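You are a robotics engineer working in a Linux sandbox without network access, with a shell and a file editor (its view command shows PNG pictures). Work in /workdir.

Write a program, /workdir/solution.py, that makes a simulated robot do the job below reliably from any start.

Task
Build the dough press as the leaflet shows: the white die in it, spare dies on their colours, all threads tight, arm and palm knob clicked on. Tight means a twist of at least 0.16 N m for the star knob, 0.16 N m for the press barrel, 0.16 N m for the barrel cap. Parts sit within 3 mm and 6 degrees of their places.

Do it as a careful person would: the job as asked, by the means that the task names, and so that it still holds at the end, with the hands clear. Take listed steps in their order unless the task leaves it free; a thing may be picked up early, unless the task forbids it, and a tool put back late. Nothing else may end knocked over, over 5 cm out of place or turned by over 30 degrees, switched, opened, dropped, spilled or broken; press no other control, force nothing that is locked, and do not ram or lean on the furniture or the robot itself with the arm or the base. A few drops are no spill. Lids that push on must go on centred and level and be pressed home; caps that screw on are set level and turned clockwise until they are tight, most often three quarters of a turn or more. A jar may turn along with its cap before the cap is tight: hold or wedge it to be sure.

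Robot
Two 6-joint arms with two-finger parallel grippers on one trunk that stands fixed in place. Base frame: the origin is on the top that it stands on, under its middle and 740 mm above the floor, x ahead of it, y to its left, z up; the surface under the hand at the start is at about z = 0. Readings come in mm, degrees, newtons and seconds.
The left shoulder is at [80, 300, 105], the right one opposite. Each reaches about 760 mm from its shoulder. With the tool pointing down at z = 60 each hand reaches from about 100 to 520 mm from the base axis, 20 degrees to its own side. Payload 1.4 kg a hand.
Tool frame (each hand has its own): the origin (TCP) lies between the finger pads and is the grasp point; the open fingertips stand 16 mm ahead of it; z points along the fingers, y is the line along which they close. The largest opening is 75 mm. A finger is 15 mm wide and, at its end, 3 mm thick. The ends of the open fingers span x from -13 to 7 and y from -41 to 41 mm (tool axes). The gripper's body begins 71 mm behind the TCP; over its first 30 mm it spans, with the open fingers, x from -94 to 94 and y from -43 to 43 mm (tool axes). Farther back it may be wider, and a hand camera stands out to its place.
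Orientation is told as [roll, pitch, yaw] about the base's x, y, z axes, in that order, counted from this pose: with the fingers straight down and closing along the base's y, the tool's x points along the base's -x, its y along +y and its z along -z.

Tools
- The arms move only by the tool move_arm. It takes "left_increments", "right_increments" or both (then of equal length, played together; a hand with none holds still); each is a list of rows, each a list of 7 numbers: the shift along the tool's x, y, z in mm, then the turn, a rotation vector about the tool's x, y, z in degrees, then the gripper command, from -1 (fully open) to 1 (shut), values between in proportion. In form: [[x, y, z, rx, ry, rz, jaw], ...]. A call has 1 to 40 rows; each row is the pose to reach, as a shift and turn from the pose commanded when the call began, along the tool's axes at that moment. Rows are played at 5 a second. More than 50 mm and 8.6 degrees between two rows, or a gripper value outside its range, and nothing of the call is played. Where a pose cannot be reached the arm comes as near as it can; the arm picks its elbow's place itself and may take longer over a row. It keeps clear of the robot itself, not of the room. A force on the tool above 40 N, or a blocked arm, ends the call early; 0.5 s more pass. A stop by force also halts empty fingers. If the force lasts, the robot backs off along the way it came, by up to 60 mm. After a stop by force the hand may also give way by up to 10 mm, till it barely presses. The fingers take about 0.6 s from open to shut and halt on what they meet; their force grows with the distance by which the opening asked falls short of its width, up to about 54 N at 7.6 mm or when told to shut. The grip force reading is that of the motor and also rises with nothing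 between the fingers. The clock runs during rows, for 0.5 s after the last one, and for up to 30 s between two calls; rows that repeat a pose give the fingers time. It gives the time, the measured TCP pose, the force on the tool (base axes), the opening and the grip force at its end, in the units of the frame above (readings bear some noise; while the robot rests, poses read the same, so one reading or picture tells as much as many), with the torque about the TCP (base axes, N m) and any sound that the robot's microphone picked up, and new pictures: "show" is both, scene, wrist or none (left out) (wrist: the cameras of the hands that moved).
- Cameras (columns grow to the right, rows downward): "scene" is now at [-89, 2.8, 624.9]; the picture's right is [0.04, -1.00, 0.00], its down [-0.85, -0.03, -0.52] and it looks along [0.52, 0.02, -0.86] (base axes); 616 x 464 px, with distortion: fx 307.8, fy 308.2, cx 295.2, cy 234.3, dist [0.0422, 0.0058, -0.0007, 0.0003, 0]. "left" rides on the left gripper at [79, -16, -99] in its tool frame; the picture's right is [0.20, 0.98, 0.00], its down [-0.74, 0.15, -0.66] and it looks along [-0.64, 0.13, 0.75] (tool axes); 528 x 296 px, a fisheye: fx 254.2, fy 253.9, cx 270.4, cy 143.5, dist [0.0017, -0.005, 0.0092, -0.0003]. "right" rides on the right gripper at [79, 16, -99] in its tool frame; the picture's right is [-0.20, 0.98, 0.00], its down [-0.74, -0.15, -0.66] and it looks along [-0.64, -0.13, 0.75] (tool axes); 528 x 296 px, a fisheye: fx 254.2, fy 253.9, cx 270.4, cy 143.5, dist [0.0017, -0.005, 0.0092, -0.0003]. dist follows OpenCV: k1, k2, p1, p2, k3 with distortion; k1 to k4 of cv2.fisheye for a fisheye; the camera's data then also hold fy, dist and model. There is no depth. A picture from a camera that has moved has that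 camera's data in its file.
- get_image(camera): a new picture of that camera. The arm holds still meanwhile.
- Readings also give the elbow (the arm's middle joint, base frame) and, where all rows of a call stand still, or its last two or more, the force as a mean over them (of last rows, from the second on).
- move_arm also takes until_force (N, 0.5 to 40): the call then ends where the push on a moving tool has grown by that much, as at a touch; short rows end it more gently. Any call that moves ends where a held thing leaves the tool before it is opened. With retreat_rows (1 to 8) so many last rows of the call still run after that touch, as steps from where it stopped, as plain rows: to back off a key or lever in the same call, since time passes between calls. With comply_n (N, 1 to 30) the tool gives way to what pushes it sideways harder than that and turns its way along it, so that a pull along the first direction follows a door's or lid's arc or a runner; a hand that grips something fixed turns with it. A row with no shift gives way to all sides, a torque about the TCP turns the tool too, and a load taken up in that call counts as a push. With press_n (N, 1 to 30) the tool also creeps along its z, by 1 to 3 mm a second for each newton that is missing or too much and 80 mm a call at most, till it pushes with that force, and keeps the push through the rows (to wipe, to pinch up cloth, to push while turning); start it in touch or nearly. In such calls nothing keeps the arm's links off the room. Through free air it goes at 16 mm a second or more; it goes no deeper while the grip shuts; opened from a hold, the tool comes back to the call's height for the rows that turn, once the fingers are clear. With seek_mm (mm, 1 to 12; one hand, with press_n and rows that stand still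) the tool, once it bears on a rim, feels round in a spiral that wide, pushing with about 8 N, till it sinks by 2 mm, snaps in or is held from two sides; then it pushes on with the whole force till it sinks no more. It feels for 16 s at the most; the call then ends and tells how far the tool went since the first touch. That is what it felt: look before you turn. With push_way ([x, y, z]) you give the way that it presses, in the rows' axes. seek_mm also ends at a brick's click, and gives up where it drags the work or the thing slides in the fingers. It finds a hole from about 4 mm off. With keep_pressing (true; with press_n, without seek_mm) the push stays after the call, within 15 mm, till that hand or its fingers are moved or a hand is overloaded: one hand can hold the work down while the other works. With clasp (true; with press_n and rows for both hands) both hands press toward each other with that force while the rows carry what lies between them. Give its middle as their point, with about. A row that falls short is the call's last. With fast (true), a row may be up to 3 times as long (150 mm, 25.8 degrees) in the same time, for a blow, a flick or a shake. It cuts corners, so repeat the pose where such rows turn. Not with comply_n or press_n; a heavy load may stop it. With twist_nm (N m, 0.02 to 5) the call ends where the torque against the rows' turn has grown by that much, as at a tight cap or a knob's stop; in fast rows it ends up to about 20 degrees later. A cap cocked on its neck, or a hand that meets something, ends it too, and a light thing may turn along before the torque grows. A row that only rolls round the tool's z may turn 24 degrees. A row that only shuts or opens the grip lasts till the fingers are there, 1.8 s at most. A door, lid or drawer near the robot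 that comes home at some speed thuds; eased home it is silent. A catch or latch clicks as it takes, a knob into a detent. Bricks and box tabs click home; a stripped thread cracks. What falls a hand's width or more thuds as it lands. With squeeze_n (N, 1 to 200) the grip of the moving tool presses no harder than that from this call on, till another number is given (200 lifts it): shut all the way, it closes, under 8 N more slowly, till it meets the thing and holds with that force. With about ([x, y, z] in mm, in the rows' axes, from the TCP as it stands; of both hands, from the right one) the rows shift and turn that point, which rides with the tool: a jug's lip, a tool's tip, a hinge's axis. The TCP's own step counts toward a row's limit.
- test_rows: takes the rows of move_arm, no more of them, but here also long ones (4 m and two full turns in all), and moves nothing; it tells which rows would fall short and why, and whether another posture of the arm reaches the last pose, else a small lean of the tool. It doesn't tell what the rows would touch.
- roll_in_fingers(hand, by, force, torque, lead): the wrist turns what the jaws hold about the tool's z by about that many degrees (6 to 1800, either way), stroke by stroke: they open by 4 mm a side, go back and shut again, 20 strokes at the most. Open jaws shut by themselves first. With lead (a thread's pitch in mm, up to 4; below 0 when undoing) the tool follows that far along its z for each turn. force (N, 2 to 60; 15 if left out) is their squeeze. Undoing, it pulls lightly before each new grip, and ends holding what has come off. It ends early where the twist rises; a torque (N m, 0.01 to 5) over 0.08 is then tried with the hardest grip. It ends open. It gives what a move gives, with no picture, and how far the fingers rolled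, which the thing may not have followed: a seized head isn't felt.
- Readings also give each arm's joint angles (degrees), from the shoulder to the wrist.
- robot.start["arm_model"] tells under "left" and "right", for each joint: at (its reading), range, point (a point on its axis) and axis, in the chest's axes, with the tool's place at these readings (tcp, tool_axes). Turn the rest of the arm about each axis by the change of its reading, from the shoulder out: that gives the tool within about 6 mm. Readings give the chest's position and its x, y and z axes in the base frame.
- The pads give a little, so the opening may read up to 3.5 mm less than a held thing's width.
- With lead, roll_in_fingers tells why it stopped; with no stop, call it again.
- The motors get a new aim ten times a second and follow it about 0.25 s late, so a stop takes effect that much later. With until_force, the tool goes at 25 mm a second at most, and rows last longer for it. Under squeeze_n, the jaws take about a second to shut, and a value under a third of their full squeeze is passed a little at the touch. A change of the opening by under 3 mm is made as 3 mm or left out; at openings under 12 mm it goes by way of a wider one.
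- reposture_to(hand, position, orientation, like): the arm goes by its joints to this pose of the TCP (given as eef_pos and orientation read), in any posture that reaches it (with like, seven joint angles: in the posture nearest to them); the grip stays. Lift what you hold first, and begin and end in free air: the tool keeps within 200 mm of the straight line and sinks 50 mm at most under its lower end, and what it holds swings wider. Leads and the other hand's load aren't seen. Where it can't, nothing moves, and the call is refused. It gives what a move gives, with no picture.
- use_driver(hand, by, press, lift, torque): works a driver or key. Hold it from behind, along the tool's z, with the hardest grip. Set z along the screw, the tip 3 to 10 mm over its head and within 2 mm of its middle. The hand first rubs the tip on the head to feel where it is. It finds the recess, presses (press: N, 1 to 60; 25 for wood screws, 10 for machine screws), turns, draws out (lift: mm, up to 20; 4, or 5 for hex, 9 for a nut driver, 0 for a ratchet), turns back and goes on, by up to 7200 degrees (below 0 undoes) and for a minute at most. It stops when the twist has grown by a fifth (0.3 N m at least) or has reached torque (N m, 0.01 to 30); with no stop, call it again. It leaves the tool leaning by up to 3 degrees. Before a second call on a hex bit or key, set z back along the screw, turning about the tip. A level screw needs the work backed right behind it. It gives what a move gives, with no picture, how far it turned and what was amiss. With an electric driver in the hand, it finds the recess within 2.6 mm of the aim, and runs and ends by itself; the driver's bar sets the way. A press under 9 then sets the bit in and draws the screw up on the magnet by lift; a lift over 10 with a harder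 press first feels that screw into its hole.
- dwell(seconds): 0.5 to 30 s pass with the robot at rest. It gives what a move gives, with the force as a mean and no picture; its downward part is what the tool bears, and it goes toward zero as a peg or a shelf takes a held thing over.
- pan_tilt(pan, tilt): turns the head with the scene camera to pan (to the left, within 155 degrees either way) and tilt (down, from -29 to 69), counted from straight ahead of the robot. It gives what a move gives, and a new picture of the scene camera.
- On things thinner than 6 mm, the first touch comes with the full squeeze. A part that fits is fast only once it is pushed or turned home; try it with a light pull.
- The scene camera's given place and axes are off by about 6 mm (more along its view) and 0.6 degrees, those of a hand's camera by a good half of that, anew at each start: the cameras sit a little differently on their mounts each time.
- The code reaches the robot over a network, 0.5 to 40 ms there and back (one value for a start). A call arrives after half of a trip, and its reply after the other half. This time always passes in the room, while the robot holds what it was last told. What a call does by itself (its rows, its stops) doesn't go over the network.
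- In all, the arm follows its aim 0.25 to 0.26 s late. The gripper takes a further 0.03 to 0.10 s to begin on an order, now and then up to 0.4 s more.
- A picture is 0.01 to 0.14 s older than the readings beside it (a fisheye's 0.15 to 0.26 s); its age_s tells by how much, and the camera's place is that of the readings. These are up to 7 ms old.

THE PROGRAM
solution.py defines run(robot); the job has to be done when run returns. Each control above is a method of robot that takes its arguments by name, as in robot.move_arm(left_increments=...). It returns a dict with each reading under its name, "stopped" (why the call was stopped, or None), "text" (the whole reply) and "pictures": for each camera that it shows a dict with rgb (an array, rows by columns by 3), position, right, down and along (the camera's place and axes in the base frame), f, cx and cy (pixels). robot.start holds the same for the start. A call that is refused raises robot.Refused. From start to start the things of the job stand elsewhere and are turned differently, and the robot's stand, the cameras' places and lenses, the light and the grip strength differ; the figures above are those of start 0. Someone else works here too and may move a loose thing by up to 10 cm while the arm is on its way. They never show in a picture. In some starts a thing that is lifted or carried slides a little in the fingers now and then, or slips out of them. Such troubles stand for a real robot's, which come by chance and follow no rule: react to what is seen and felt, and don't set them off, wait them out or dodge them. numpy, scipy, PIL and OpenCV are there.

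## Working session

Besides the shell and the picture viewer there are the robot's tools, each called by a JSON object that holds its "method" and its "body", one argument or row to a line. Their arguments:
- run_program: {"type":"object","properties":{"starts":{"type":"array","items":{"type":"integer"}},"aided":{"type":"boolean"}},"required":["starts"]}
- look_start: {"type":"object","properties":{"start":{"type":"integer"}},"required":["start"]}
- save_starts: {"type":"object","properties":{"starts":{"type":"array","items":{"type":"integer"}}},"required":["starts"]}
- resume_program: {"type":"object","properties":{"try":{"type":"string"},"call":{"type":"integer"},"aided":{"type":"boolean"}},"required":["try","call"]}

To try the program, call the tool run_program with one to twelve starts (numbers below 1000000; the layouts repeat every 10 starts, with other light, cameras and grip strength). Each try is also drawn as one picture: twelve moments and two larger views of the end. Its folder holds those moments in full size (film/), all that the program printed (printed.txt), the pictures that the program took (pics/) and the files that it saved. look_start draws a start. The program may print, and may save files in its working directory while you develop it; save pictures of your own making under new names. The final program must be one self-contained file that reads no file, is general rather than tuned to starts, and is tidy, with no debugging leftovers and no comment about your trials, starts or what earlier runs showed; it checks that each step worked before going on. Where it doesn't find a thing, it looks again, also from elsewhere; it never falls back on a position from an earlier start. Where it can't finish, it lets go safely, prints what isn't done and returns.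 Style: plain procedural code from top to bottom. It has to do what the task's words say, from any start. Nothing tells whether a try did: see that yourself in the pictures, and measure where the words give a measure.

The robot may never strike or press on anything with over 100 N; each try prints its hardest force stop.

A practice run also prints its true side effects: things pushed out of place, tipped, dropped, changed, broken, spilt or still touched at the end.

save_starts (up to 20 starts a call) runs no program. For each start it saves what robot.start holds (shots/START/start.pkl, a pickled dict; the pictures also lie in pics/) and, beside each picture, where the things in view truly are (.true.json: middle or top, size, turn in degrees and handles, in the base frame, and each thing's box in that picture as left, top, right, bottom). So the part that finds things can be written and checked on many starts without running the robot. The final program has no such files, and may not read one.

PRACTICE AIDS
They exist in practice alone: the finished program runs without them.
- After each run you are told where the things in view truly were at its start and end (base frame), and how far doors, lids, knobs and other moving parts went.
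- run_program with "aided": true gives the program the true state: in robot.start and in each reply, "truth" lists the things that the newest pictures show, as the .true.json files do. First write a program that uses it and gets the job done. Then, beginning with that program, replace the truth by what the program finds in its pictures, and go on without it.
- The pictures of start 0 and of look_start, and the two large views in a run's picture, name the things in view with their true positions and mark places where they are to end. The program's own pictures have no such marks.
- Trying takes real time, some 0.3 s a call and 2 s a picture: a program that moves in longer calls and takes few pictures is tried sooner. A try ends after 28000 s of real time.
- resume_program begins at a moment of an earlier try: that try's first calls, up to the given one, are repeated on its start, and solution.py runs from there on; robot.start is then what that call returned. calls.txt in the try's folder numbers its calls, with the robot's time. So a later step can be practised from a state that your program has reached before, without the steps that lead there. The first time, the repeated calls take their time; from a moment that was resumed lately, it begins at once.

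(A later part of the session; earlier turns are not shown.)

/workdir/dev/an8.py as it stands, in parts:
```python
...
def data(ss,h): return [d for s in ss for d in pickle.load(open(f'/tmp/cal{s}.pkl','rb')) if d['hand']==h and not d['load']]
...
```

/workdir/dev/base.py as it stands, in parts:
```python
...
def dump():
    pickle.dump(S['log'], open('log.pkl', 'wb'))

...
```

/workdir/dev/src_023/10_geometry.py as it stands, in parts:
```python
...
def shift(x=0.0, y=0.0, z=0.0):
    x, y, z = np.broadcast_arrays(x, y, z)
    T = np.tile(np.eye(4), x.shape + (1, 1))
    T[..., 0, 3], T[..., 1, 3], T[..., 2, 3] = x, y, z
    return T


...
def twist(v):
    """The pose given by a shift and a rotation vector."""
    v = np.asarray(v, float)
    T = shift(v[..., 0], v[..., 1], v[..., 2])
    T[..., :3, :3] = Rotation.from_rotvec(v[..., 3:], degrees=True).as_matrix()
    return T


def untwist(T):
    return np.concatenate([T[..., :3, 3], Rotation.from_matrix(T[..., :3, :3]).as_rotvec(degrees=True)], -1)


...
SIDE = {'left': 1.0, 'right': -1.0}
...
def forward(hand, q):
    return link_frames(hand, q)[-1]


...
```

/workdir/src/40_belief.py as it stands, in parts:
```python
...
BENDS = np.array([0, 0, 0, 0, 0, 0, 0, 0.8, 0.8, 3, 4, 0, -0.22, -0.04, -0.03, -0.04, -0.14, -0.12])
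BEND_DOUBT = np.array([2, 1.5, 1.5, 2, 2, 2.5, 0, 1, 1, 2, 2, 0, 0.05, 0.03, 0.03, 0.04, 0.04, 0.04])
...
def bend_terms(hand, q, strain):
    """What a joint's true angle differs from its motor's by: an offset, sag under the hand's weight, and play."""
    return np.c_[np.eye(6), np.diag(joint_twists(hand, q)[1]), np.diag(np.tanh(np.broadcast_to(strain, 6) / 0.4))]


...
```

```bash
cd /workdir; cat src/70_handle.py src/80_run.py
```

```text
# ---------------------------------------------------------------- taking and leaving parts

def hand_over(name, to, cov):
    """From now on the thing goes with another."""
    T, _, known = relative(name, to)
    believe(name, T, known + cov, to)


def aim(name, pose):
    """The tool pose that brings a held part to a pose."""
    return pose @ inv(JOB['things'][name]['pose'])


def grasp(name, hand, grip):
    """Closes a hand on a part; tells whether the part was where it was thought to be."""
    park(other_hand(hand))
    JOB[hand]['opening'] = 75.0
    doubt(name, spread(1.5, 1))
    ready = backed_off(name, grip['pose'])
    for _ in range(3):
        travel(hand, joints_for(hand, where(name) @ ready), 3)
        picture = look(hand)
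        if not spot(name, picture, (0, spread(5, 7))):
            JOB['not at'].setdefault(name, []).append(mark(where(name), name))
            lose(name)
            scan(picture, [name])
            return False
        if norm((where(name) @ ready - where(hand))[:3, 3]) < 9:
            break
    JOB[hand]['opening'] = wide(name)
    glide(hand, where(name) @ ready @ shift(z=12), rest=1)
    for short in (4.5, 0):
        glide(hand, where(name) @ grip['pose'] @ shift(z=-short))
    settle(hand, where(name) @ grip['pose'], 1.8, 1.4)
    width = set_jaws(hand, 0)
    if not -5 < width - grip['width'] < 3:
        doubt(name, SLID)
        raise RuntimeError('missed the %s' % name)
    JOB[hand].update({'held width': width, 'grip': grip['pose']})
    JOB['fallen'].discard(name)
    JOB['not at'].pop(name, None)
    off = untwist(relative(name, hand)[0] @ grip['pose']) * (1, 0, 1, 0, 1, 0)
    carry = adjoint(grip['pose'] @ shift(z=grip['depth']))
    believe(name, twist(off) @ inv(grip['pose']), carry @ spread((1.5, 0.3, 1.5), (0.6, 2.5, 1.5)) @ carry.T, hand)
    return True


def let_go(name, hand, on, cov):
    grip = inv(JOB['things'][name]['pose'])
    hand_over(name, on, cov)
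    set_jaws(hand, wide(name))
    draw_back(hand, where(name) @ backed_off(name, grip), 3)


def study(name, cameras):
    """Looks at a part and at what it is to go on; tells whether the part is seen."""
    doubt(name, spread(0.3, 0.3))
    press_seen, part_seen = [], []
    for camera in cameras:
        picture = look(camera)
        press_seen.append(spot('stand', picture, (0, NUDGED)))
        for other in ('press arm', 'barrel', 'plunger'):
            if other in JOB['done']:
                press_seen.append(spot(other, picture))
        part_seen.append(spot(name, picture, (0, SLID)))
    if False in press_seen and True not in press_seen and not spot('stand', look('scene'), (0, NUDGED)):
        raise RuntimeError('the stand is not where it was')
    return any(part_seen)


def offset(name):
    """A part's place over its seat."""
    return (inv(seat_of(name)) @ where(name))[:3, 3]


def note_fall(name):
    """A part that left the fingers over its seat has dropped on to that; elsewhere it has to be looked for."""
    parent, seat, rims, fastening = STEPS[name]
    if norm(offset(name)[:2]) > 6:
        JOB['fallen'].add(name)
        lose(name)
    else:
        height = 0 if fastening == 'laid' else min(offset(name)[2], rims[-1][0] - 2)
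        believe(name, seat @ shift(z=height), spread((2, 2, 5), 4), parent)


def set_down(name, hand, place):
    park(other_hand(hand))
    grip = inv(JOB['things'][name]['pose'])
    places = place @ turn('z', turns_of(name, 10))
    place = places[handling_costs(hand, name, places, grip, 30).argmin()]
    travel(hand, joints_for(hand, aim(name, shift(z=25) @ place)), 3)
    spot(name, look(hand))
    glide(hand, aim(name, shift(z=5) @ place), rest=0)
    glide(hand, aim(name, shift(z=-2.5) @ place), 3)
    landed = shift(*(where(name) - place)[:2, 3]) @ place
    let_go(name, hand, None, spread(1, 1))
    believe(name, landed, resting_doubt(name, landed))


def over_seat(name, heading, height, aside=(0, 0, 0)):
    return aim(name, shift(*aside) @ seat_of(name) @ turn('z', heading) @ shift(z=height))


RASTER = [(0, 0)] + [(out, across * (-1) ** k) for k, (out, across) in enumerate(
    [(0, 1.5), (0, 1.5), (0.7, 1.5), (0.7, 2), (-0.7, 2), (-0.7, 2), (-1.4, 2), (-1.4, 2.5), (0, 2.5), (1.4, 2.5), (1.4, 2.5),
     (2.1, 2.5), (2.1, 3), (0.7, 3), (-0.7, 3), (-2.1, 3), (-2.1, 3), (-2.8, 3), (0, 3), (2.8, 3)])]


def feel_in(name, hand, heading, rim, sink):
    """Lowers the part past a rim; if it bears on it, slides it lightly to and fro till it sinks.

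    A die needs only to be centred: the fingertips may bear on the rim, and it drops in when it is let go.
    """
    if offset(name)[2] > rim + 4:
        glide(hand, over_seat(name, heading, rim + 3), 8, rest=3)
        study(name, SIDE)
    settle(hand, over_seat(name, heading, rim + 2), 0.6, 1.5)
    glide(hand, over_seat(name, heading, rim - 4.5), 2, rest=3, force=(0, 0, -0.3))
    outward = unit((seat_of(name) - shift(60, 300 * SIDE[hand]))[:3, 3] * (1, 1, 0))
    drag = 0.8
    for k, (out, across) in enumerate(RASTER):
        study(name, SIDE if k % 4 == 0 else [other_hand(hand)])
        if offset(name)[2] < rim - sink or SHAPES[name] is DIE and k > 2 and norm(offset(name)[:2]) < 1:
            return
        aside = out * outward + across * np.cross([0, 0, 1], outward)
        way = unit((seat_of(name)[:3, 3] + aside - where(name)[:3, 3]) * (1, 1, 0))
        glide(hand, over_seat(name, heading, offset(name)[2] - 2, aside), 2, rest=3, force=drag * way - (0, 0, 1))
        drag = np.clip(drag + 0.15 * (seat_of(name)[:3, 3] + aside - where(name)[:3, 3]) @ way, 0, 3)
    raise RuntimeError('the %s does not go in' % name)


def press(hand, force, rest=2):
    return glide(hand, shift(z=-0.5 * np.sign(force)) @ where(hand), rest=rest, force=(0, 0, -force))


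def holder_of(name):
    return JOB['things'][name]['on'] if JOB['things'][name]['on'] in SIDE else None


def bring(name):
    """Takes a part, by way of the table if need be, into a hand that can seat it."""
    folds = 0
    for _ in range(8):
        if holder_of(name):
            return holder_of(name)
        seek(name)
        doubtful = fallen(name) or name in JOB['not at'] or lean(where(name)) > 5 or napkin_gap(middle_of(name)) < 70
        covered = doubtful and look_closely(name)
        hand, grip, place = plan(name)
        if folds < 2 and (covered or cloth_risk(name, where(name) @ grip['pose']) > 7):
            folds += 1
            fold_napkin(middle_of(name)[:2])
            continue
        if grasp(name, hand, grip):
            draw_back(hand, shift(z=30) @ where(hand), 0)
            if place is not None:
                set_down(name, hand, place)
    raise RuntimeError('could not get a good grip on the %s' % name)


def observe(name, hand, height):
    """Has the other hand watch a part's seat; tells whether the part is seen."""
    lowered = shift(z=-offset(name)[2]) @ where(hand)
    postures = list(joints_for(hand, np.array([where(hand), lowered, lowered @ shift(z=-40)])))
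    placed = watch(other_hand(hand), seat_of(name)[:3, 3] + (0, 0, height), [name, STEPS[name][0]], hand + ' camera', others=postures)
    return study(name, [hand, other_hand(hand) if placed else 'scene'])


def line_up(name, hand):
    """Brings the held part over its seat; returns the turn in which it is to go on."""
    costs = seating_costs(hand, name, inv(JOB['things'][name]['pose'])[None])[0]
    if costs.min() >= BARRED:
        put_aside(hand)
        raise RuntimeError('the %s cannot be seated with this grip' % name)
    heading = turns_of(name, 10)[np.argmin(costs + whim(len(costs)))]
    travel(hand, joints_for(hand, over_seat(name, heading, hover(name))), 3)
    observe(name, hand, np.mean(STEPS[name][2], 0)[0])
    return heading


def put_aside(hand):
    """Sets down what a hand holds, at a free place."""
    name, held = load_of(hand)
    places = free_places(name) + free_places(name, True)
    costs = [handling_costs(hand, name, place @ turn('z', turns_of(name, 10)), inv(held), 30).min() + lean(place) / 3
             for place in places]
    if not places or min(costs) >= BARRED:
        raise RuntimeError('found no place for the %s' % name)
    set_down(name, hand, places[np.argmin(costs)])


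def lay_in(name, hand, heading):
    glide(hand, over_seat(name, heading, -1.5), 8)
    let_go(name, hand, STEPS[name][0], spread(1.5, 1.5))


def click_on(name, hand, heading):
    glide(hand, over_seat(name, heading, max(0, offset(name)[2] - 5)), 3, rest=0)
    for force in (5, 10, 16, 22, 28, 34):
        if 'heard' in press(hand, force)['text']:
            break
    relax(hand)
    let_go(name, hand, STEPS[name][0], spread(1.5, 1.5))
    doubt('stand', NUDGED / 4)


PITCHES = {'star knob': 1.25, 'barrel': 2.0, 'barrel cap': 2.0}
FIRM = 0.5


def swing(name, hand, grip, headings, heights, pace=56, **options):
    """Turns the tool about the seat's axis, from one heading and height to another."""
    poses = seat_of(name) @ turn('z', np.linspace(*headings, 30)) @ shift(z=np.linspace(*heights, 30)) @ grip
    return steer(hand, paced(hand, joints_for(hand, poses), pace), **options)


def stroke_ends(name, hand, grip, heading):
    """The headings between which the hand can turn the part."""
    ends = []
    for way in (1, -1):
        headings = heading + way * np.arange(0, 220, 5.0)
        poses = seat_of(name) @ turn('z', headings) @ shift(z=[[0], [8]]) @ grip
        costs = strain_of(hand, poses[..., None, :, :], wide(name), name).max(0)
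        ends.append(headings[max(0, np.cumprod(costs < 15).sum() - 1)])
    return ends


def screw_on(name, hand, heading):
    """Turns the part in strokes till the twist rises, and then makes sure that it is tight."""
    parent, seat = STEPS[name][:2]
    press(hand, 2)
    press(hand, 4, 3)
    study(name, SIDE)
    park(other_hand(hand))
    grip, height = inv(JOB['things'][name]['pose']), offset(name)[2]
    believe(name, seat @ shift(z=height), spread((0.4, 0.4, 2), 0.7), parent)
    first, last = stroke_ends(name, hand, JOB[hand]['grip'], heading)
    start, torque, droop, to_go = heading, 0, 0, 1.5 * 360 * max(height, 4) / PITCHES[name]
    for stroke in itertools.count():
        if set_jaws(hand, 0, 22) < JOB[hand]['held width'] - 6:
            raise RuntimeError('missed the %s' % name)
        droop = np.clip(droop + 0.6 * (height - (inv(seat_of(name)) @ where(hand) @ inv(grip))[2, 3]), -2, 7)
        lower = max(0, height - PITCHES[name] * (start - last) / 360)
        reply = swing(name, hand, grip, (start, last), (height, lower), 22, rest=1, force=(0, 0, -(stroke < 2)), twist_nm=0.3)
        held = inv(seat_of(name)) @ where(hand) @ inv(grip)
        end = last + (angle(held[1, 0], held[0, 0]) - last + 90) % 360 - 90
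        height, to_go = np.interp(end, (last, start), (lower, height)), to_go - max(start - end, 40)
        if reply['stopped'] or reply[hand + '_wrist_torque'][2] > 0.25:
            set_jaws(hand, 0)
            for _ in range(6):
                reply = swing(name, hand, grip, (end, end - 1.5), (height, height))
                end, torque = end - 1.5, reply[hand + '_wrist_torque'][2]
                if torque > FIRM:
                    break
            relax(hand)
        set_jaws(hand, wide(name))
        if torque > FIRM or to_go < 0:
            break
        start, grip = first, JOB[hand]['grip']
        swing(name, hand, grip, (end, start), (height, height + droop))
        settle(hand, seat_of(name) @ turn('z', start) @ shift(z=height + droop) @ grip, 2, 1.5)
        relax(hand)
    swing(name, hand, grip, (end, heading), (height, height), rest=0)
    draw_back(hand, seat_of(name) @ turn('z', heading) @ shift(z=height) @ backed_off(name, grip), 3)
    JOB['things'][name]['pose'] = seat @ shift(z=height)
    doubt('stand', NUDGED / 4)
    if torque < FIRM:
        raise RuntimeError('the %s does not get tight' % name)
    observe(name, hand, SHAPES[name]['middle'][2] / 2)


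FASTEN = {'laid': lay_in, 'clicked': click_on, 'screwed': screw_on}


# ---------------------------------------------------------------- the job

def engaged(name):
    """Whether a part is past the last rim on its way, and only has to be made fast."""
    parent, _, rims, fastening = STEPS[name]
    return fastening != 'laid' and JOB['things'][name]['on'] == parent and norm(offset(name)[:2]) < 3 and offset(name)[2] < rims[-1][0] - 1


def take_hold_again(name):
    """Grips a part on its seat; returns the hand and the part's turn."""
    costs = {hand: seating_costs(hand, name, column(name, 'pose')) + (2 * column(name, 'cost') + column(name, 'seating'))[:, None]
             for hand in SIDE}
    hand = min(SIDE, key=lambda hand: costs[hand].min())
    style, k = np.unravel_index(costs[hand].argmin(), costs[hand].shape)
    heading = turns_of(name, 10)[k]
    JOB['things'][name]['pose'] = STEPS[name][1] @ turn('z', heading) @ shift(z=offset(name)[2])
    if costs[hand].min() >= BARRED or not grasp(name, hand, GRIPS[name][style]):
        raise RuntimeError('cannot take hold of the %s again' % name)
    return hand, heading


def seated(name):
    T, allowed = inv(seat_of(name)) @ where(name), 2.4 + 0.3 * JOB['tries']
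    return max(norm(T[:2, 3]), abs(T[2, 3]), lean(T) / 1.4) < allowed


def check_seat(name, hand):
    """Makes sure that a part that was let go sits in its place; in doubt it is looked at from elsewhere."""
    parent, seat = STEPS[name][:2]
    seen = study(name, SIDE)
    if not seen or not seated(name):
        doubt(name, spread(1, 2))
        watch(hand, middle_of(name), [name, parent], other_hand(hand) + ' camera')
        if not study(name, [hand, other_hand(hand), 'scene']):
            find_anew([name], look('scene'))
    if not seated(name):
        raise RuntimeError('the %s is not in its place' % name)
    T = inv(seat_of(name)) @ where(name)
    believe(name, seat @ turn('z', angle(T[1, 0], T[0, 0])), spread(0.4, (0.4, 0.4, 0.7)), parent)


def fit_part(name):
    _, _, rims, fastening = STEPS[name]
    if engaged(name):
        hand, heading = take_hold_again(name)
    else:
        hand = bring(name)
        heading = line_up(name, hand)
        for rim, sink in rims:
            feel_in(name, hand, heading, rim, sink)
    FASTEN[fastening](name, hand, heading)
    check_seat(name, hand)
    JOB['done'].append(name)


def withdraw(hand):
    """Gets a hand clear of the work: a held part goes straight up, empty fingers open and go straight back."""
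    load = load_of(hand)
    if abs(posture(hand) - PARKED).max() < 8:
        return
    if JOB[hand]['adrift']:
        anchor(hand)
    relax(hand)
    if load:
        over = offset(load[0])
        draw_back(hand, shift(z=max(10, hover(load[0]) - over[2]) if norm(over[:2]) < 15 else 10) @ where(hand), 2)
    else:
        set_jaws(hand, min(75, JOB['reading'][hand + '_opening'] + 18))
        if room(hand, posture(hand), JOB[hand]['opening']) < 20:
            draw_back(hand, where(hand) @ shift(z=-45), 2)
    park(hand)


def attempt(action, *arguments):
    """Carries out an action; tells whether it went well."""
    try:
        action(*arguments)
    except (RuntimeError, ValueError, JOB['robot'].Refused) as trouble:
        print('trouble:', trouble)
        return False
    return True


def persist(action, *arguments):
    """Tries an action several times, with the hands withdrawn and the table looked over in between."""
    for tries in range(6):
        JOB['tries'] = tries
        if attempt(action, *arguments):
            JOB['tries'] = 0
            return True
        for hand in 2 * sorted(SIDE, key=lambda hand: bool(load_of(hand))):
            attempt(withdraw, hand)
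            forget_bends(hand, 0.07)
        attempt(survey)
        for hand in SIDE:
            if load_of(hand) and tries > 1:
                attempt(put_aside, hand)
            if not load_of(hand) and tries in (2, 4):
                forget_bends(hand, 0.4)
                attempt(calibrate, hand)
    return False


def run(robot):
    JOB.update(robot=robot, reading=robot.start)
    start_belief()
    for hand in SIDE:
        spot(hand, take_in(hand, robot.start['pictures'][hand]))
    picture = take_in('scene', robot.start['pictures']['scene'])
    for names in (FIXTURES[:1], FIXTURES):
        scan(picture, names)
    going = persist(survey) and all(persist(calibrate, hand) for hand in ('right', 'left'))
    for _ in range(len(STEPS) + 5):
        review(look('scene'))
        to_do = [name for name in STEPS if name not in JOB['done']]
        if not going or not to_do:
            break
        going = persist(fit_part, to_do[0])
    for hand in SIDE:
        if load_of(hand):
            attempt(put_aside, hand)
        attempt(park, hand)
    print('not done: ' + ', '.join(to_do) if to_do else 'the dough press is built')
```

```bash
cd /workdir/dev; cat an6.py; echo ------; cat an8.py; echo ------; cat r8.py; echo -----; cat hooks.py; cat lib.py
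```

```text
from r8 import *
out={}
for s in map(int,sys.argv[1:]):
    D=[];last={}
    for f in sorted(glob.glob(sorted(glob.glob(f'/workdir/runs/*_start{s}'))[-1]+'/v*.pkl')):
        n=int(f[-7:-4]);J,r,p,T=pickle.load(open(f,'rb'));h=p['camera'].split()[0]
        if h=='scene' or 'stand' not in T or n==0: continue
        if h in last and norm(last[h]-J[h]['motors'])<10: continue
        pic,T=loadv(s,n);seen=match('stand',pic,spread(4,1.5))
        if seen and seen['match']>.68 and seen['amount']>200:
            last[h]=J[h]['motors'];S=true_pose('stand',T['stand'])
            D.append(dict(n=n,hand=h,m=J[h]['motors'],c=J[h]['command'],push=J[h]['push'],pose=seen['pose'],info=seen['information'],S=S,mount=J['things'][h+' camera']['pose'],load=load_of(h)))
    pickle.dump(D,open(f'/tmp/cal{s}.pkl','wb'));print(s,len(D),sum(d['hand']=='left' for d in D))
------
from lib import *
from scipy.optimize import least_squares
def data(ss,h): return [d for s in ss for d in pickle.load(open(f'/tmp/cal{s}.pkl','rb')) if d['hand']==h and not d['load']]
def fitm(D,h,sd_off,sd_foot,sd_tool):
    Ss=sorted({tuple(d['S'][:2,3]) for d in D})
    def res(p,only=False):
        o=p[:6];F=shift(60,300*SIDE[h])@twist(p[6:12])@shift(-60,-300*SIDE[h]);W=twist(p[12:18]);b=np.r_[o,BENDS[6:]+p[18:30]];r=[]
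        for d in D:
            q=d['m']+bend_terms(h,d['m'],d['c']-d['m'])@b-0.08*d['push']
            pred=F@forward(h,q)@W;true=d['S']@twist([p[30],p[31],0,0,0,p[32]])@inv(d['pose'])@inv(d['mount'])
            r.append(untwist(inv(pred)@true))
        r=np.array(r)
        if only: return r
        return np.r_[(r/[1.2,1.2,1.2,.3,.3,.3]).ravel(),o/sd_off,p[6:12]/sd_foot,p[12:18]/sd_tool,p[18:30]/(BEND_DOUBT[6:]+1e-3),p[30:]/(.4,.4,.4)]
    R=least_squares(res,np.zeros(33));r=res(R.x,True)
    return 'cost %4.0f rms %.1f %.2f off %s foot %s tool %s'%(2*R.cost,np.sqrt((r[:,:3]**2).mean()),np.sqrt((r[:,3:]**2).mean()),R.x[:6].round(1),R.x[6:12].round(1),R.x[12:18].round(1))
if __name__=='__main__':
  for ss in ((237,247),(249,),(224,),(248,),(221,),(235,)):
    for h in SIDE:
        D=data(ss,h);print(ss,h,len(D))
        print('  now ',fitm(D,h,BEND_DOUBT[:6],np.array([1,1,2,.6,.6,.01]),np.array([1.5,1.5,2,.35,.35,.35])))
        print('  foot',fitm(D,h,np.full(6,4.),np.array([30,30,30,.6,.6,.01]),np.array([1.5,1.5,2,.35,.35,.35])))
        print('  tool',fitm(D,h,np.full(6,4.),np.array([1,1,2,.6,.6,.01]),np.array([30,30,30,.35,.35,.35])))
------
from lib import *
def loadv(s,n):
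    J,r,p,T=pickle.load(open(sorted(glob.glob(f'/workdir/runs/*_start{s}'))[-1]+f'/v{n:03d}.pkl','rb'))
    JOB.clear();JOB.update({'fallen':set(),**J});JOB['reading']=r;JOB['tries']=0
    return {**prepare(p),'camera':p['camera'],'arms':p['arms']},T
def views(s,name,lo,hi,hand=True):
    out=[]
    for f in sorted(glob.glob(sorted(glob.glob(f'/workdir/runs/*_start{s}'))[-1]+'/v*.pkl')):
        n=int(f[-7:-4])
        if lo<=n<=hi:
            J,r,p,T=pickle.load(open(f,'rb'))
            if name in T and T[name]['n']==n and (p['camera']!='scene camera')==hand: out.append(n)
    return out
if __name__=='__main__':
    ims=[]
    for s,name,lo,hi in ((238,'star knob',55,186),(237,'plunger',120,146),(230,'star knob',95,106),(230,'star knob',344,350),(238,'palm knob',268,280),(238,'plunger',198,220)):
        for n in views(s,name,lo,hi)[:7]:
            pic,T=loadv(s,n);t=T[name];c=apply(inv(where(pic['camera'])),np.array([t['centre']],float));u=project(pic,c)[0]
            w=int(min(250,2.9*SHAPES[name]['size']*254/norm(c)))
            im=cv2.resize(cv2.getRectSubPix(np.ascontiguousarray(pic['rgb'][...,::-1]),(w,w),tuple(map(float,u))),(200,200),interpolation=cv2.INTER_CUBIC)[::-1,::-1].copy()
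            im=(255*(im/255.)**.7).astype(np.uint8);cv2.putText(im,'%d:%d t%d'%(s,n,t.get('tilt',0)),(3,15),0,.5,(0,0,255));ims.append(im)
    while len(ims)%8: ims.append(ims[0]*0)
    cv2.imwrite('/tmp/a.png',np.vstack([np.hstack(ims[k:k+8]) for k in range(0,len(ims),8)]))
-----

# ================= DEV ONLY
import pickle, time, traceback, os
np.set_printoptions(precision=1,suppress=True,linewidth=220)
DEV={'n':0,'log':open('log.txt','w'),'pics':[],'t0':time.time(),'truth':{},'k':0}
TRUE={'dough press stand':'stand','dough press leaflet':'leaflet','die board':'left board','press parts board':'right board','steel drip cup':'drip cup','press plunger':'plunger','press barrel':'barrel',**{c+' press die':c+' die' for c in('red','yellow','green','blue','white')}}
def log(*a):
    print('[%d %.0fs]'%(DEV['n'],JOB['reading']['time']),*a,file=DEV['log']);DEV['log'].flush()
def say(*a): log(*a);print('[%d]'%DEV['n'],*a)
def true_pose(n,t):
    R=turn('z',t['yaw']+(90 if n=='leaflet' else 0));c=t['centre']
    if n in('stand','leaflet','left board','right board'): return shift(c[0],c[1],0)@R
    return shift(*c)@R@shift(-53.5*(n=='press arm'),0,-t['size'][2]/2)
def brief(T): return '(%.1f %.1f %.1f | %.1f %.1f yaw %.1f)'%(*T[:3,3],np.degrees(T[0,2]),np.degrees(T[1,2]),angle(T[1,0],T[0,0]))
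_act=act
def act(control,**k):
    DEV['n']+=1
    r=_act(control,**k)
    for t in r.get('truth') or []: DEV['truth'][TRUE.get(t['name'],t['name'])]=dict(t,n=DEV['n'])
    extra=[l for l in r['text'].split('\n') if not l.startswith(('time:','left_','right_','chest','head pan','left joints','right joints')) and l.strip()]
    if control=='test_rows': log('  test',r['text'][:200].replace('\n',' / '))
    elif control!='get_image':
        h=k.get('hand') or ('left' if 'left_increments' in k else 'right')
        o={a:(np.round(b,2).tolist() if a in('push_way','about') else b) for a,b in k.items() if 'increments' not in a and a not in('hand','position','orientation')}
        log('  ',control[:4],h[0],len(k.get(h+'_increments',[])),o or '',where(h)[:3,3],'e',JOB[h]['motors'].round(0),'F',r[h+'_wrist_force'],r[h+'_wrist_torque'],'op',r[h+'_opening'],' / '.join(extra)[:400])
    return r
_take_in=take_in
def take_in(camera,picture):
    p=_take_in(camera,picture);p['fits']=[];p['n']=DEV['n'];flush_pics();DEV['pics'].append(p)
    pickle.dump(({k:v for k,v in JOB.items() if k!='robot' and k!='reading'},{k:v for k,v in JOB['reading'].items() if k!='pictures'},{k:p[k] for k in p if k not in('smooth','channels','level','ridges','fits','maps')},DEV['truth']),open('v%03d.pkl'%DEV['n'],'wb'))
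    return p
def flush_pics():
    for p in DEV['pics']:
        im=cv2.resize(np.ascontiguousarray(p['rgb'][...,::-1]),None,fx=2,fy=2,interpolation=cv2.INTER_CUBIC)
        for f in p['fits']:
            for u,g in zip(f['pixels'],f['hits']):
                x,y=np.round((u+.5)*2-.5).astype(int)
                if 0<=x<im.shape[1]-1 and 0<=y<im.shape[0]-1: im[y:y+2,x:x+2]=(0,255,0) if g>.4 else (255,0,255)
        cv2.imwrite('v%03d.jpg'%p['n'],im[::-1,::-1] if p['model']=='fisheye' else im)
    DEV['pics']=[]
_match=match
def match(name,picture,*a,**k):
    f=_match(name,picture,*a,**k);DEV['last']=f
    if f: picture.setdefault('fits',[]).append(f)
    return f
_spot=spot
def spot(name,picture,*a,**k):
    before=relative(name,picture['camera'])[0];r=_spot(name,picture,*a,**k);f=DEV['last']
    d=untwist(inv(before)@relative(name,picture['camera'])[0]);t=DEV['truth'].get(name);e=''
    if t and t['n']==picture.get('n'):
        c=apply(where(name),np.array([[53.5*(name=='press arm'),0,t['size'][2]/2]]))[0];e='err %s tilt %.0f/%s'%(c-t['centre'],lean(where(name)),t.get('tilt',0))
    log('spot',name,picture['camera'][:5],r,'m %.2f n %d s %.1f'%(f['match'],f['amount'],f['strain']) if f else '','d',d,e)
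    return r
def snapshot(tag):
    pickle.dump({k:v for k,v in JOB.items() if k!='robot' and k!='reading'},open('snap%03d.pkl'%DEV['n'],'wb'));log('SNAP',tag)
def guarded(f):
    def run(robot):
        try: f(robot)
        except Exception: say(traceback.format_exc()[-900:])
        flush_pics();pickle.dump(DEV.get('steers'),open('steers.pkl','wb'));say('real %.0f s, sim %.0f s, cpu %.0f s'%(time.time()-DEV['t0'],JOB['reading']['time'],time.process_time()))
    return run
_glide=glide
def glide(hand,T,*a,**k):
    r=_glide(hand,T,*a,**k);l=load_of(hand)
    if l and norm(offset(l[0])[:2])<12:
        S=seat_of(l[0]);w=inv(S)@T@l[1]
        log('      want',w[:3,3],'got',offset(l[0]),'tilt',np.degrees((inv(S)@where(l[0]))[:2,2]),'f',np.array(k.get('force',0)),'lead',JOB[hand]['command']-JOB[hand]['motors'])
    return r
def seen(name): 
    t=DEV['truth'].get(name,{});return '%s c=%s yaw %s tilt %s (call %s)'%(name,t.get('centre'),t.get('yaw'),t.get('tilt'),t.get('n'))
_swing=swing
def swing(name,h,grip,hs,*c,**k):
    A=seat_of(name);r=_swing(name,h,grip,hs,*c,**k);a,b=hs
    w=inv(A@turn('z',b))@where(h)@inv(grip)
    if b<a: log('      swing %.0f short %.1f'%(b-a,angle(w[1,0],w[0,0])),w[:3,3],'h %.1f'%c[0][1],'tq',r[h+'_wrist_torque'],'grip',r[h+'_grip_force'],'STOP' if r['stopped'] else '')
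    return r
_study=study
def study(name,cameras):
    r=_study(name,cameras);T=inv(seat_of(name))@where(name);c=relative(name,STEPS[name][0])[2]
    log('  == STUDY',name,offset(name),'tilt',np.degrees(T[:2,2]),'sd',np.sqrt(np.diag(c))[:3].round(2).tolist(),seen(name));return r
_steer=steer
def steer(hand,way,rest=2,force=(0,0,0),**k):
    a=JOB[hand];m0=a['motors'].copy();sag=a['sag'].copy();r=_steer(hand,way,rest,force,**k);l=load_of(hand)
    DEV.setdefault('steers',[]).append(dict(n=DEV['n'],hand=hand,way=np.array(way),m0=m0,m=a['motors'],c=a['command'],push=a['push'],sag=sag,rest=rest,force=np.array(force),load=l,u=lead_for(hand,posture(hand),(0,0,1))-lead_for(hand,posture(hand),0),q=posture(hand)))
    return r
def traced(name,show=lambda r:''):
    f=globals()[name]
    def g(*a,**k):
        w=[x if isinstance(x,(str,float,int)) else '.' for x in a];log('>>',name,*w)
        if name=='fit_part': snapshot(a[0])
        r=f(*a,**k);log('<<',name,*w,show(r));return r
    globals()[name]=g
for _n in ('survey','calibrate','fold_napkin','fit_part','withdraw','put_aside','set_down','take_hold_again','check_seat','feel_in','let_go'): traced(_n)
traced('look_closely',str);traced('meets_body',str);traced('grasp',str);traced('line_up',str);traced('watch',str)
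traced('plan',lambda r:(r[0],round(angle(np.hypot(r[1]['pose'][0,2],r[1]['pose'][1,2]),-r[1]['pose'][2,2])),r[1]['width'],None if r[2] is None else brief(r[2])))
_scan=scan
def scan(picture,names):
    was=[n for n in names if lost(n)];_scan(picture,names);picture['fits']=[f for f in picture.get('fits',[]) if f['match']>.5]
    def err(n):
        t=DEV['truth'].get(n);return (apply(where(n),np.array([[53.5*(n=='press arm'),0,t['size'][2]/2]]))[0]-t['centre'])[:2].round().tolist() if t else middle_of(n)
    if was: log('SCAN',picture['camera'],{n:None if lost(n) else err(n) for n in was})
def attempt(action,*a):
    try: action(*a)
    except (RuntimeError,ValueError,JOB['robot'].Refused) as e:
        say('TROUBLE',a,str(e)[:300]);DEV['troubles']=DEV.get('troubles',0)+1
        if DEV['troubles']>DEV.get('most',99): raise Exception('too many troubles')
        return False
    return True
import glob,pickle,sys,time,json,os
for _f in sorted(glob.glob('/workdir/src/*.py')): exec(compile(open(_f).read(),_f,'exec'))
from mont import mont
np.set_printoptions(precision=2,suppress=True,linewidth=200)
TRUE={'dough press stand':'stand','dough press leaflet':'leaflet','die board':'left board','press parts board':'right board','steel drip cup':'drip cup','press plunger':'plunger','press barrel':'barrel',**{c+' press die':c+' die' for c in('red','yellow','green','blue','white')}}
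def truths(r): return {TRUE.get(t['name'],t['name']):t for t in r.get('truth',[])}
def true_pose(n,t):
    R=turn('z',t['yaw']+(90 if n=='leaflet' else 0));c=t['centre']
    if n in('stand','leaflet','left board','right board'): return shift(c[0],c[1],0)@R
    return shift(*c)@R@shift(-53.5*(n=='press arm'),0,-t['size'][2]/2)
def load(run):
    L=pickle.load(open(glob.glob(f'/workdir/runs/{run}*/log.pkl')[0],'rb'));out=[];last=None
    for k,l in enumerate(L):
        r=l[2]
        if 'left_eef_pos' in r:last=r
        for c,p in r.get('pictures',{}).items(): out.append(dict(p,cam=c,r=last,k=k+1,truth=truths(r)))
    return out
def draw(pic,fits,k=2,flip=True):
    im=cv2.resize(np.ascontiguousarray(pic['rgb'][...,::-1]),None,fx=k,fy=k,interpolation=cv2.INTER_CUBIC)
    for f in filter(None,fits):
        for u,g in zip(f['pixels'],f['hits']):
            x,y=np.round((u+.5)*k-.5).astype(int)
            if x>=0 and y>=0: im[max(y-(k>2),0):y+1,max(x-(k>2),0):x+1]=(0,255,0) if g>.4 else (255,0,255)
    return im[::-1,::-1].copy() if pic['model']=='fisheye' and flip else im
def crop(pic,f,out=200,k=4,pad=8):
    im=draw(pic,[f],k,False);u=(f['pixels']+.5)*k;c=(u.max(0)+u.min(0))/2;w=int((u.max(0)-u.min(0)).max()+2*pad*k)
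    im=cv2.resize(cv2.getRectSubPix(im,(w,w),tuple(map(float,c))),(out,out),interpolation=cv2.INTER_AREA)
    return im[::-1,::-1].copy() if pic['model']=='fisheye' else im
SURVEY=['006_start20']+[f'007_start2{k}' for k in range(1,6)]+[f'008_start2{k}' for k in range(6,10)]
def layout_truth(i):
    T={}
    for p in load(SURVEY[i]):
        for n,t in p['truth'].items(): T[n]=t
    return T
```

```bash
cd /workdir/dev; ls /tmp/cal*.pkl; ls ../runs | tail -50 | tr '\n' ' '; cat > an9.py <<'E'
from an8 import *
def fit2(D,h):
    sd_off=np.array([1.5,1.5,1.5,5,4,4]);sd_foot=np.array([40,40,40,.8,.8,.01]);sd_tool=np.array([1.5,1.5,2,.35,.35,.35])
    def res(p,only=False):
        o=p[:6];F=shift(60,300*SIDE[h])@twist(p[6:12])@shift(-60,-300*SIDE[h]);W=twist(p[12:18]);b=np.r_[o,BENDS[6:]+p[18:30]];r=[]
        for d in D:
            q=d['m']+bend_terms(h,d['m'],d['c']-d['m'])@b-0.08*d['push']
            pred=F@forward(h,q)@W;true=d['S']@twist([p[30],p[31],0,0,0,p[32]])@inv(d['pose'])@inv(d['mount'])
            r.append(untwist(inv(pred)@true))
        r=np.array(r)
        if only: return r
        return np.r_[(r/[1.2,1.2,1.2,.3,.3,.3]).ravel(),o/sd_off,p[6:12]/sd_foot,p[12:18]/sd_tool,p[18:30]/(BEND_DOUBT[6:]+1e-3),p[30:]/(.4,.4,.4)]
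    R=least_squares(res,np.zeros(33));p=R.x;r=res(p,True)
    F=shift(60,300*SIDE[h])@twist(p[6:12])@shift(-60,-300*SIDE[h]);W=twist(p[12:18]);b=np.r_[p[:6],BENDS[6:]+p[18:30]]
    out=[]
    for m in (np.array([.6,25,75,80,89.4,.8]),):
        q=m+bend_terms(h,m,0)@b
        e=(F@forward(h,q)@W)[:3,3]-forward(h,m)[:3,3];out.append(e.round(1))
    return 'n %2d rms %.1f %.2f off %s foot %s startErr %s'%(len(D),np.sqrt((r[:,:3]**2).mean()),np.sqrt((r[:,3:]**2).mean()),p[:6].round(1),p[6:11].round(1),out),p
if __name__=='__main__':
  P={}
  for ss in ((220,),(221,),(202,),(223,),(224,),(235,),(237,247),(248,),(249,)):
    for h in SIDE:
        D=data(ss,h)
        if len(D)<3: continue
        t,p=fit2(D,h);print(ss,h[0],t);P[ss,h]=p
  pickle.dump(P,open('/tmp/P.pkl','wb'))
E
OMP_NUM_THREADS=1 python3 an9.py
```

```text
/tmp/cal202.pkl
/tmp/cal220.pkl
/tmp/cal221.pkl
/tmp/cal223.pkl
/tmp/cal224.pkl
/tmp/cal235.pkl
/tmp/cal237.pkl
/tmp/cal247.pkl
/tmp/cal248.pkl
/tmp/cal249.pkl
002_start1 003_start3 004_start3 005_start15 005_start3 006_start20 007_start21 007_start22 007_start23 007_start24 007_start25 008_start26 008_start27 008_start28 008_start29 009_start10 010_start10 010_start11 010_start13 010_start17 011_start11 012_start11 013_start11 014_start11 015_start11 016_start11 017_start34 017_start36 019_start200 019_start201 019_start202 019_start203 020_start0 021_start210 021_start211 021_start213 021_start214 022_start220 022_start221 022_start223 022_start224 023_start230 023_start235 023_start237 023_start238 024_start245 024_start247 024_start248 024_start249 (220,) l n  4 rms 0.6 0.17 off [-0.7 -0.4 -0.1  0.7 -1.7 -1.3] foot [ 3.5  0.6 -2.8  0.3 -0.6] startErr [array([ 0.1, -0. ,  1.6])]
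(221,) l n  4 rms 0.4 0.15 off [-0.4  0.  -0.3 -0.3 -2.  -4. ] foot [ 0.4 -0.2 -3.4  0.3 -1. ] startErr [array([ 0.6, -0.8,  1.5])]
(221,) r n 11 rms 0.9 0.33 off [ 0.8  0.1 -0.5  1.3  2.2 -0.3] foot [ 4.6  0.9 -2.1  0.1 -0.4] startErr [array([ 0.8, -1.8,  0.3])]
(202,) l n  4 rms 0.3 0.12 off [-0.7 -0.   0.4 -1.  -0.8  0.5] foot [-0.2 -0.3 -0.6  0.1 -1.1] startErr [array([0.1, 0.8, 2.2])]
(202,) r n 14 rms 1.1 0.25 off [ 0.3  0.1 -0.1  1.6  0.9 -0.9] foot [ 7.5 -0.   1.  -0.1 -0.3] startErr [array([-0.6, -1.1,  2.5])]
(223,) l n  6 rms 0.7 0.14 off [ 0.7  0.2  0.1 -0.1  2.  -3.5] foot [ 3.8 -4.1 -1.1 -0.2 -0.7] startErr [array([ 2.6,  0. , -0.6])]
(223,) r n 10 rms 0.3 0.11 off [-0.7 -0.1  0.3 -1.3 -0.8 -1. ] foot [-5.3  0.9 -0.2 -0.  -0.6] startErr [array([-2.3, -1.8, -0.7])]
(224,) l n  4 rms 0.2 0.11 off [ 0.4  0.   0.3  1.   2.2 -3.1] foot [ 6.1 -4.3 -1.4  0.2 -0.6] startErr [array([-0.3,  1.8, -0.6])]
(224,) r n  9 rms 0.5 0.15 off [-0.7  0.3  0.3 -2.9 -1.6 -5.8] foot [-7.8  0.4 -0.1 -0.2 -1.2] startErr [array([ 1.1, -2.2, -0.5])]
(235,) l n  9 rms 0.4 0.15 off [ 0.6 -0.  -0.  -1.6  1.6 -0.6] foot [-4.2 -2.1 -2.9 -0.1 -1. ] startErr [array([ 1.2, -0.7, -0.9])]
(235,) r n  9 rms 0.4 0.11 off [0.2 0.3 0.2 0.7 1.8 2.3] foot [ 4.3  0.1 -1.4 -0.1 -0.9] startErr [array([-1.1, -1.9,  0.9])]
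(237, 247) l n  6 rms 0.5 0.38 off [ 0.2  0.4 -0.  -9.2  1.  -0. ] foot [-35.4  -3.5   3.   -0.4  -1.3] startErr [array([ 1.7, -1.8, -0.3])]
(237, 247) r n 16 rms 0.7 0.23 off [ 0.7 -0.3 -0.5 -4.   1.6 -4.5] foot [-16.2   3.6   0.4   0.1  -0.3] startErr [array([ 3.1,  0. , -1.4])]
(248,) l n  8 rms 0.4 0.11 off [-0.2 -0.2 -0.2 -0.6  0.7  4.4] foot [-3.9  2.7 -1.4 -0.  -0.6] startErr [array([-2.1,  2.3,  0.4])]
(248,) r n 15 rms 0.5 0.10 off [ 0.3  0.1 -0.3  0.2 -0.2 -1.5] foot [ 3.5 -1.3 -3.5 -0.2 -0.9] startErr [array([2.6, 0.8, 1.1])]
(249,) l n  5 rms 0.4 0.06 off [-0.  -0.4 -0.1 -2.   0.   2. ] foot [-7.6  1.1 -0.7 -0.  -0.1] startErr [array([ 0.6, -0.1, -1.4])]
(249,) r n  8 rms 0.6 0.15 off [0.1 0.4 0.2 4.5 0.1 1.8] foot [21.6 -3.5 -3.4  0.1 -0.7] startErr [array([ 0.6, -1.8,  0.5])]
```

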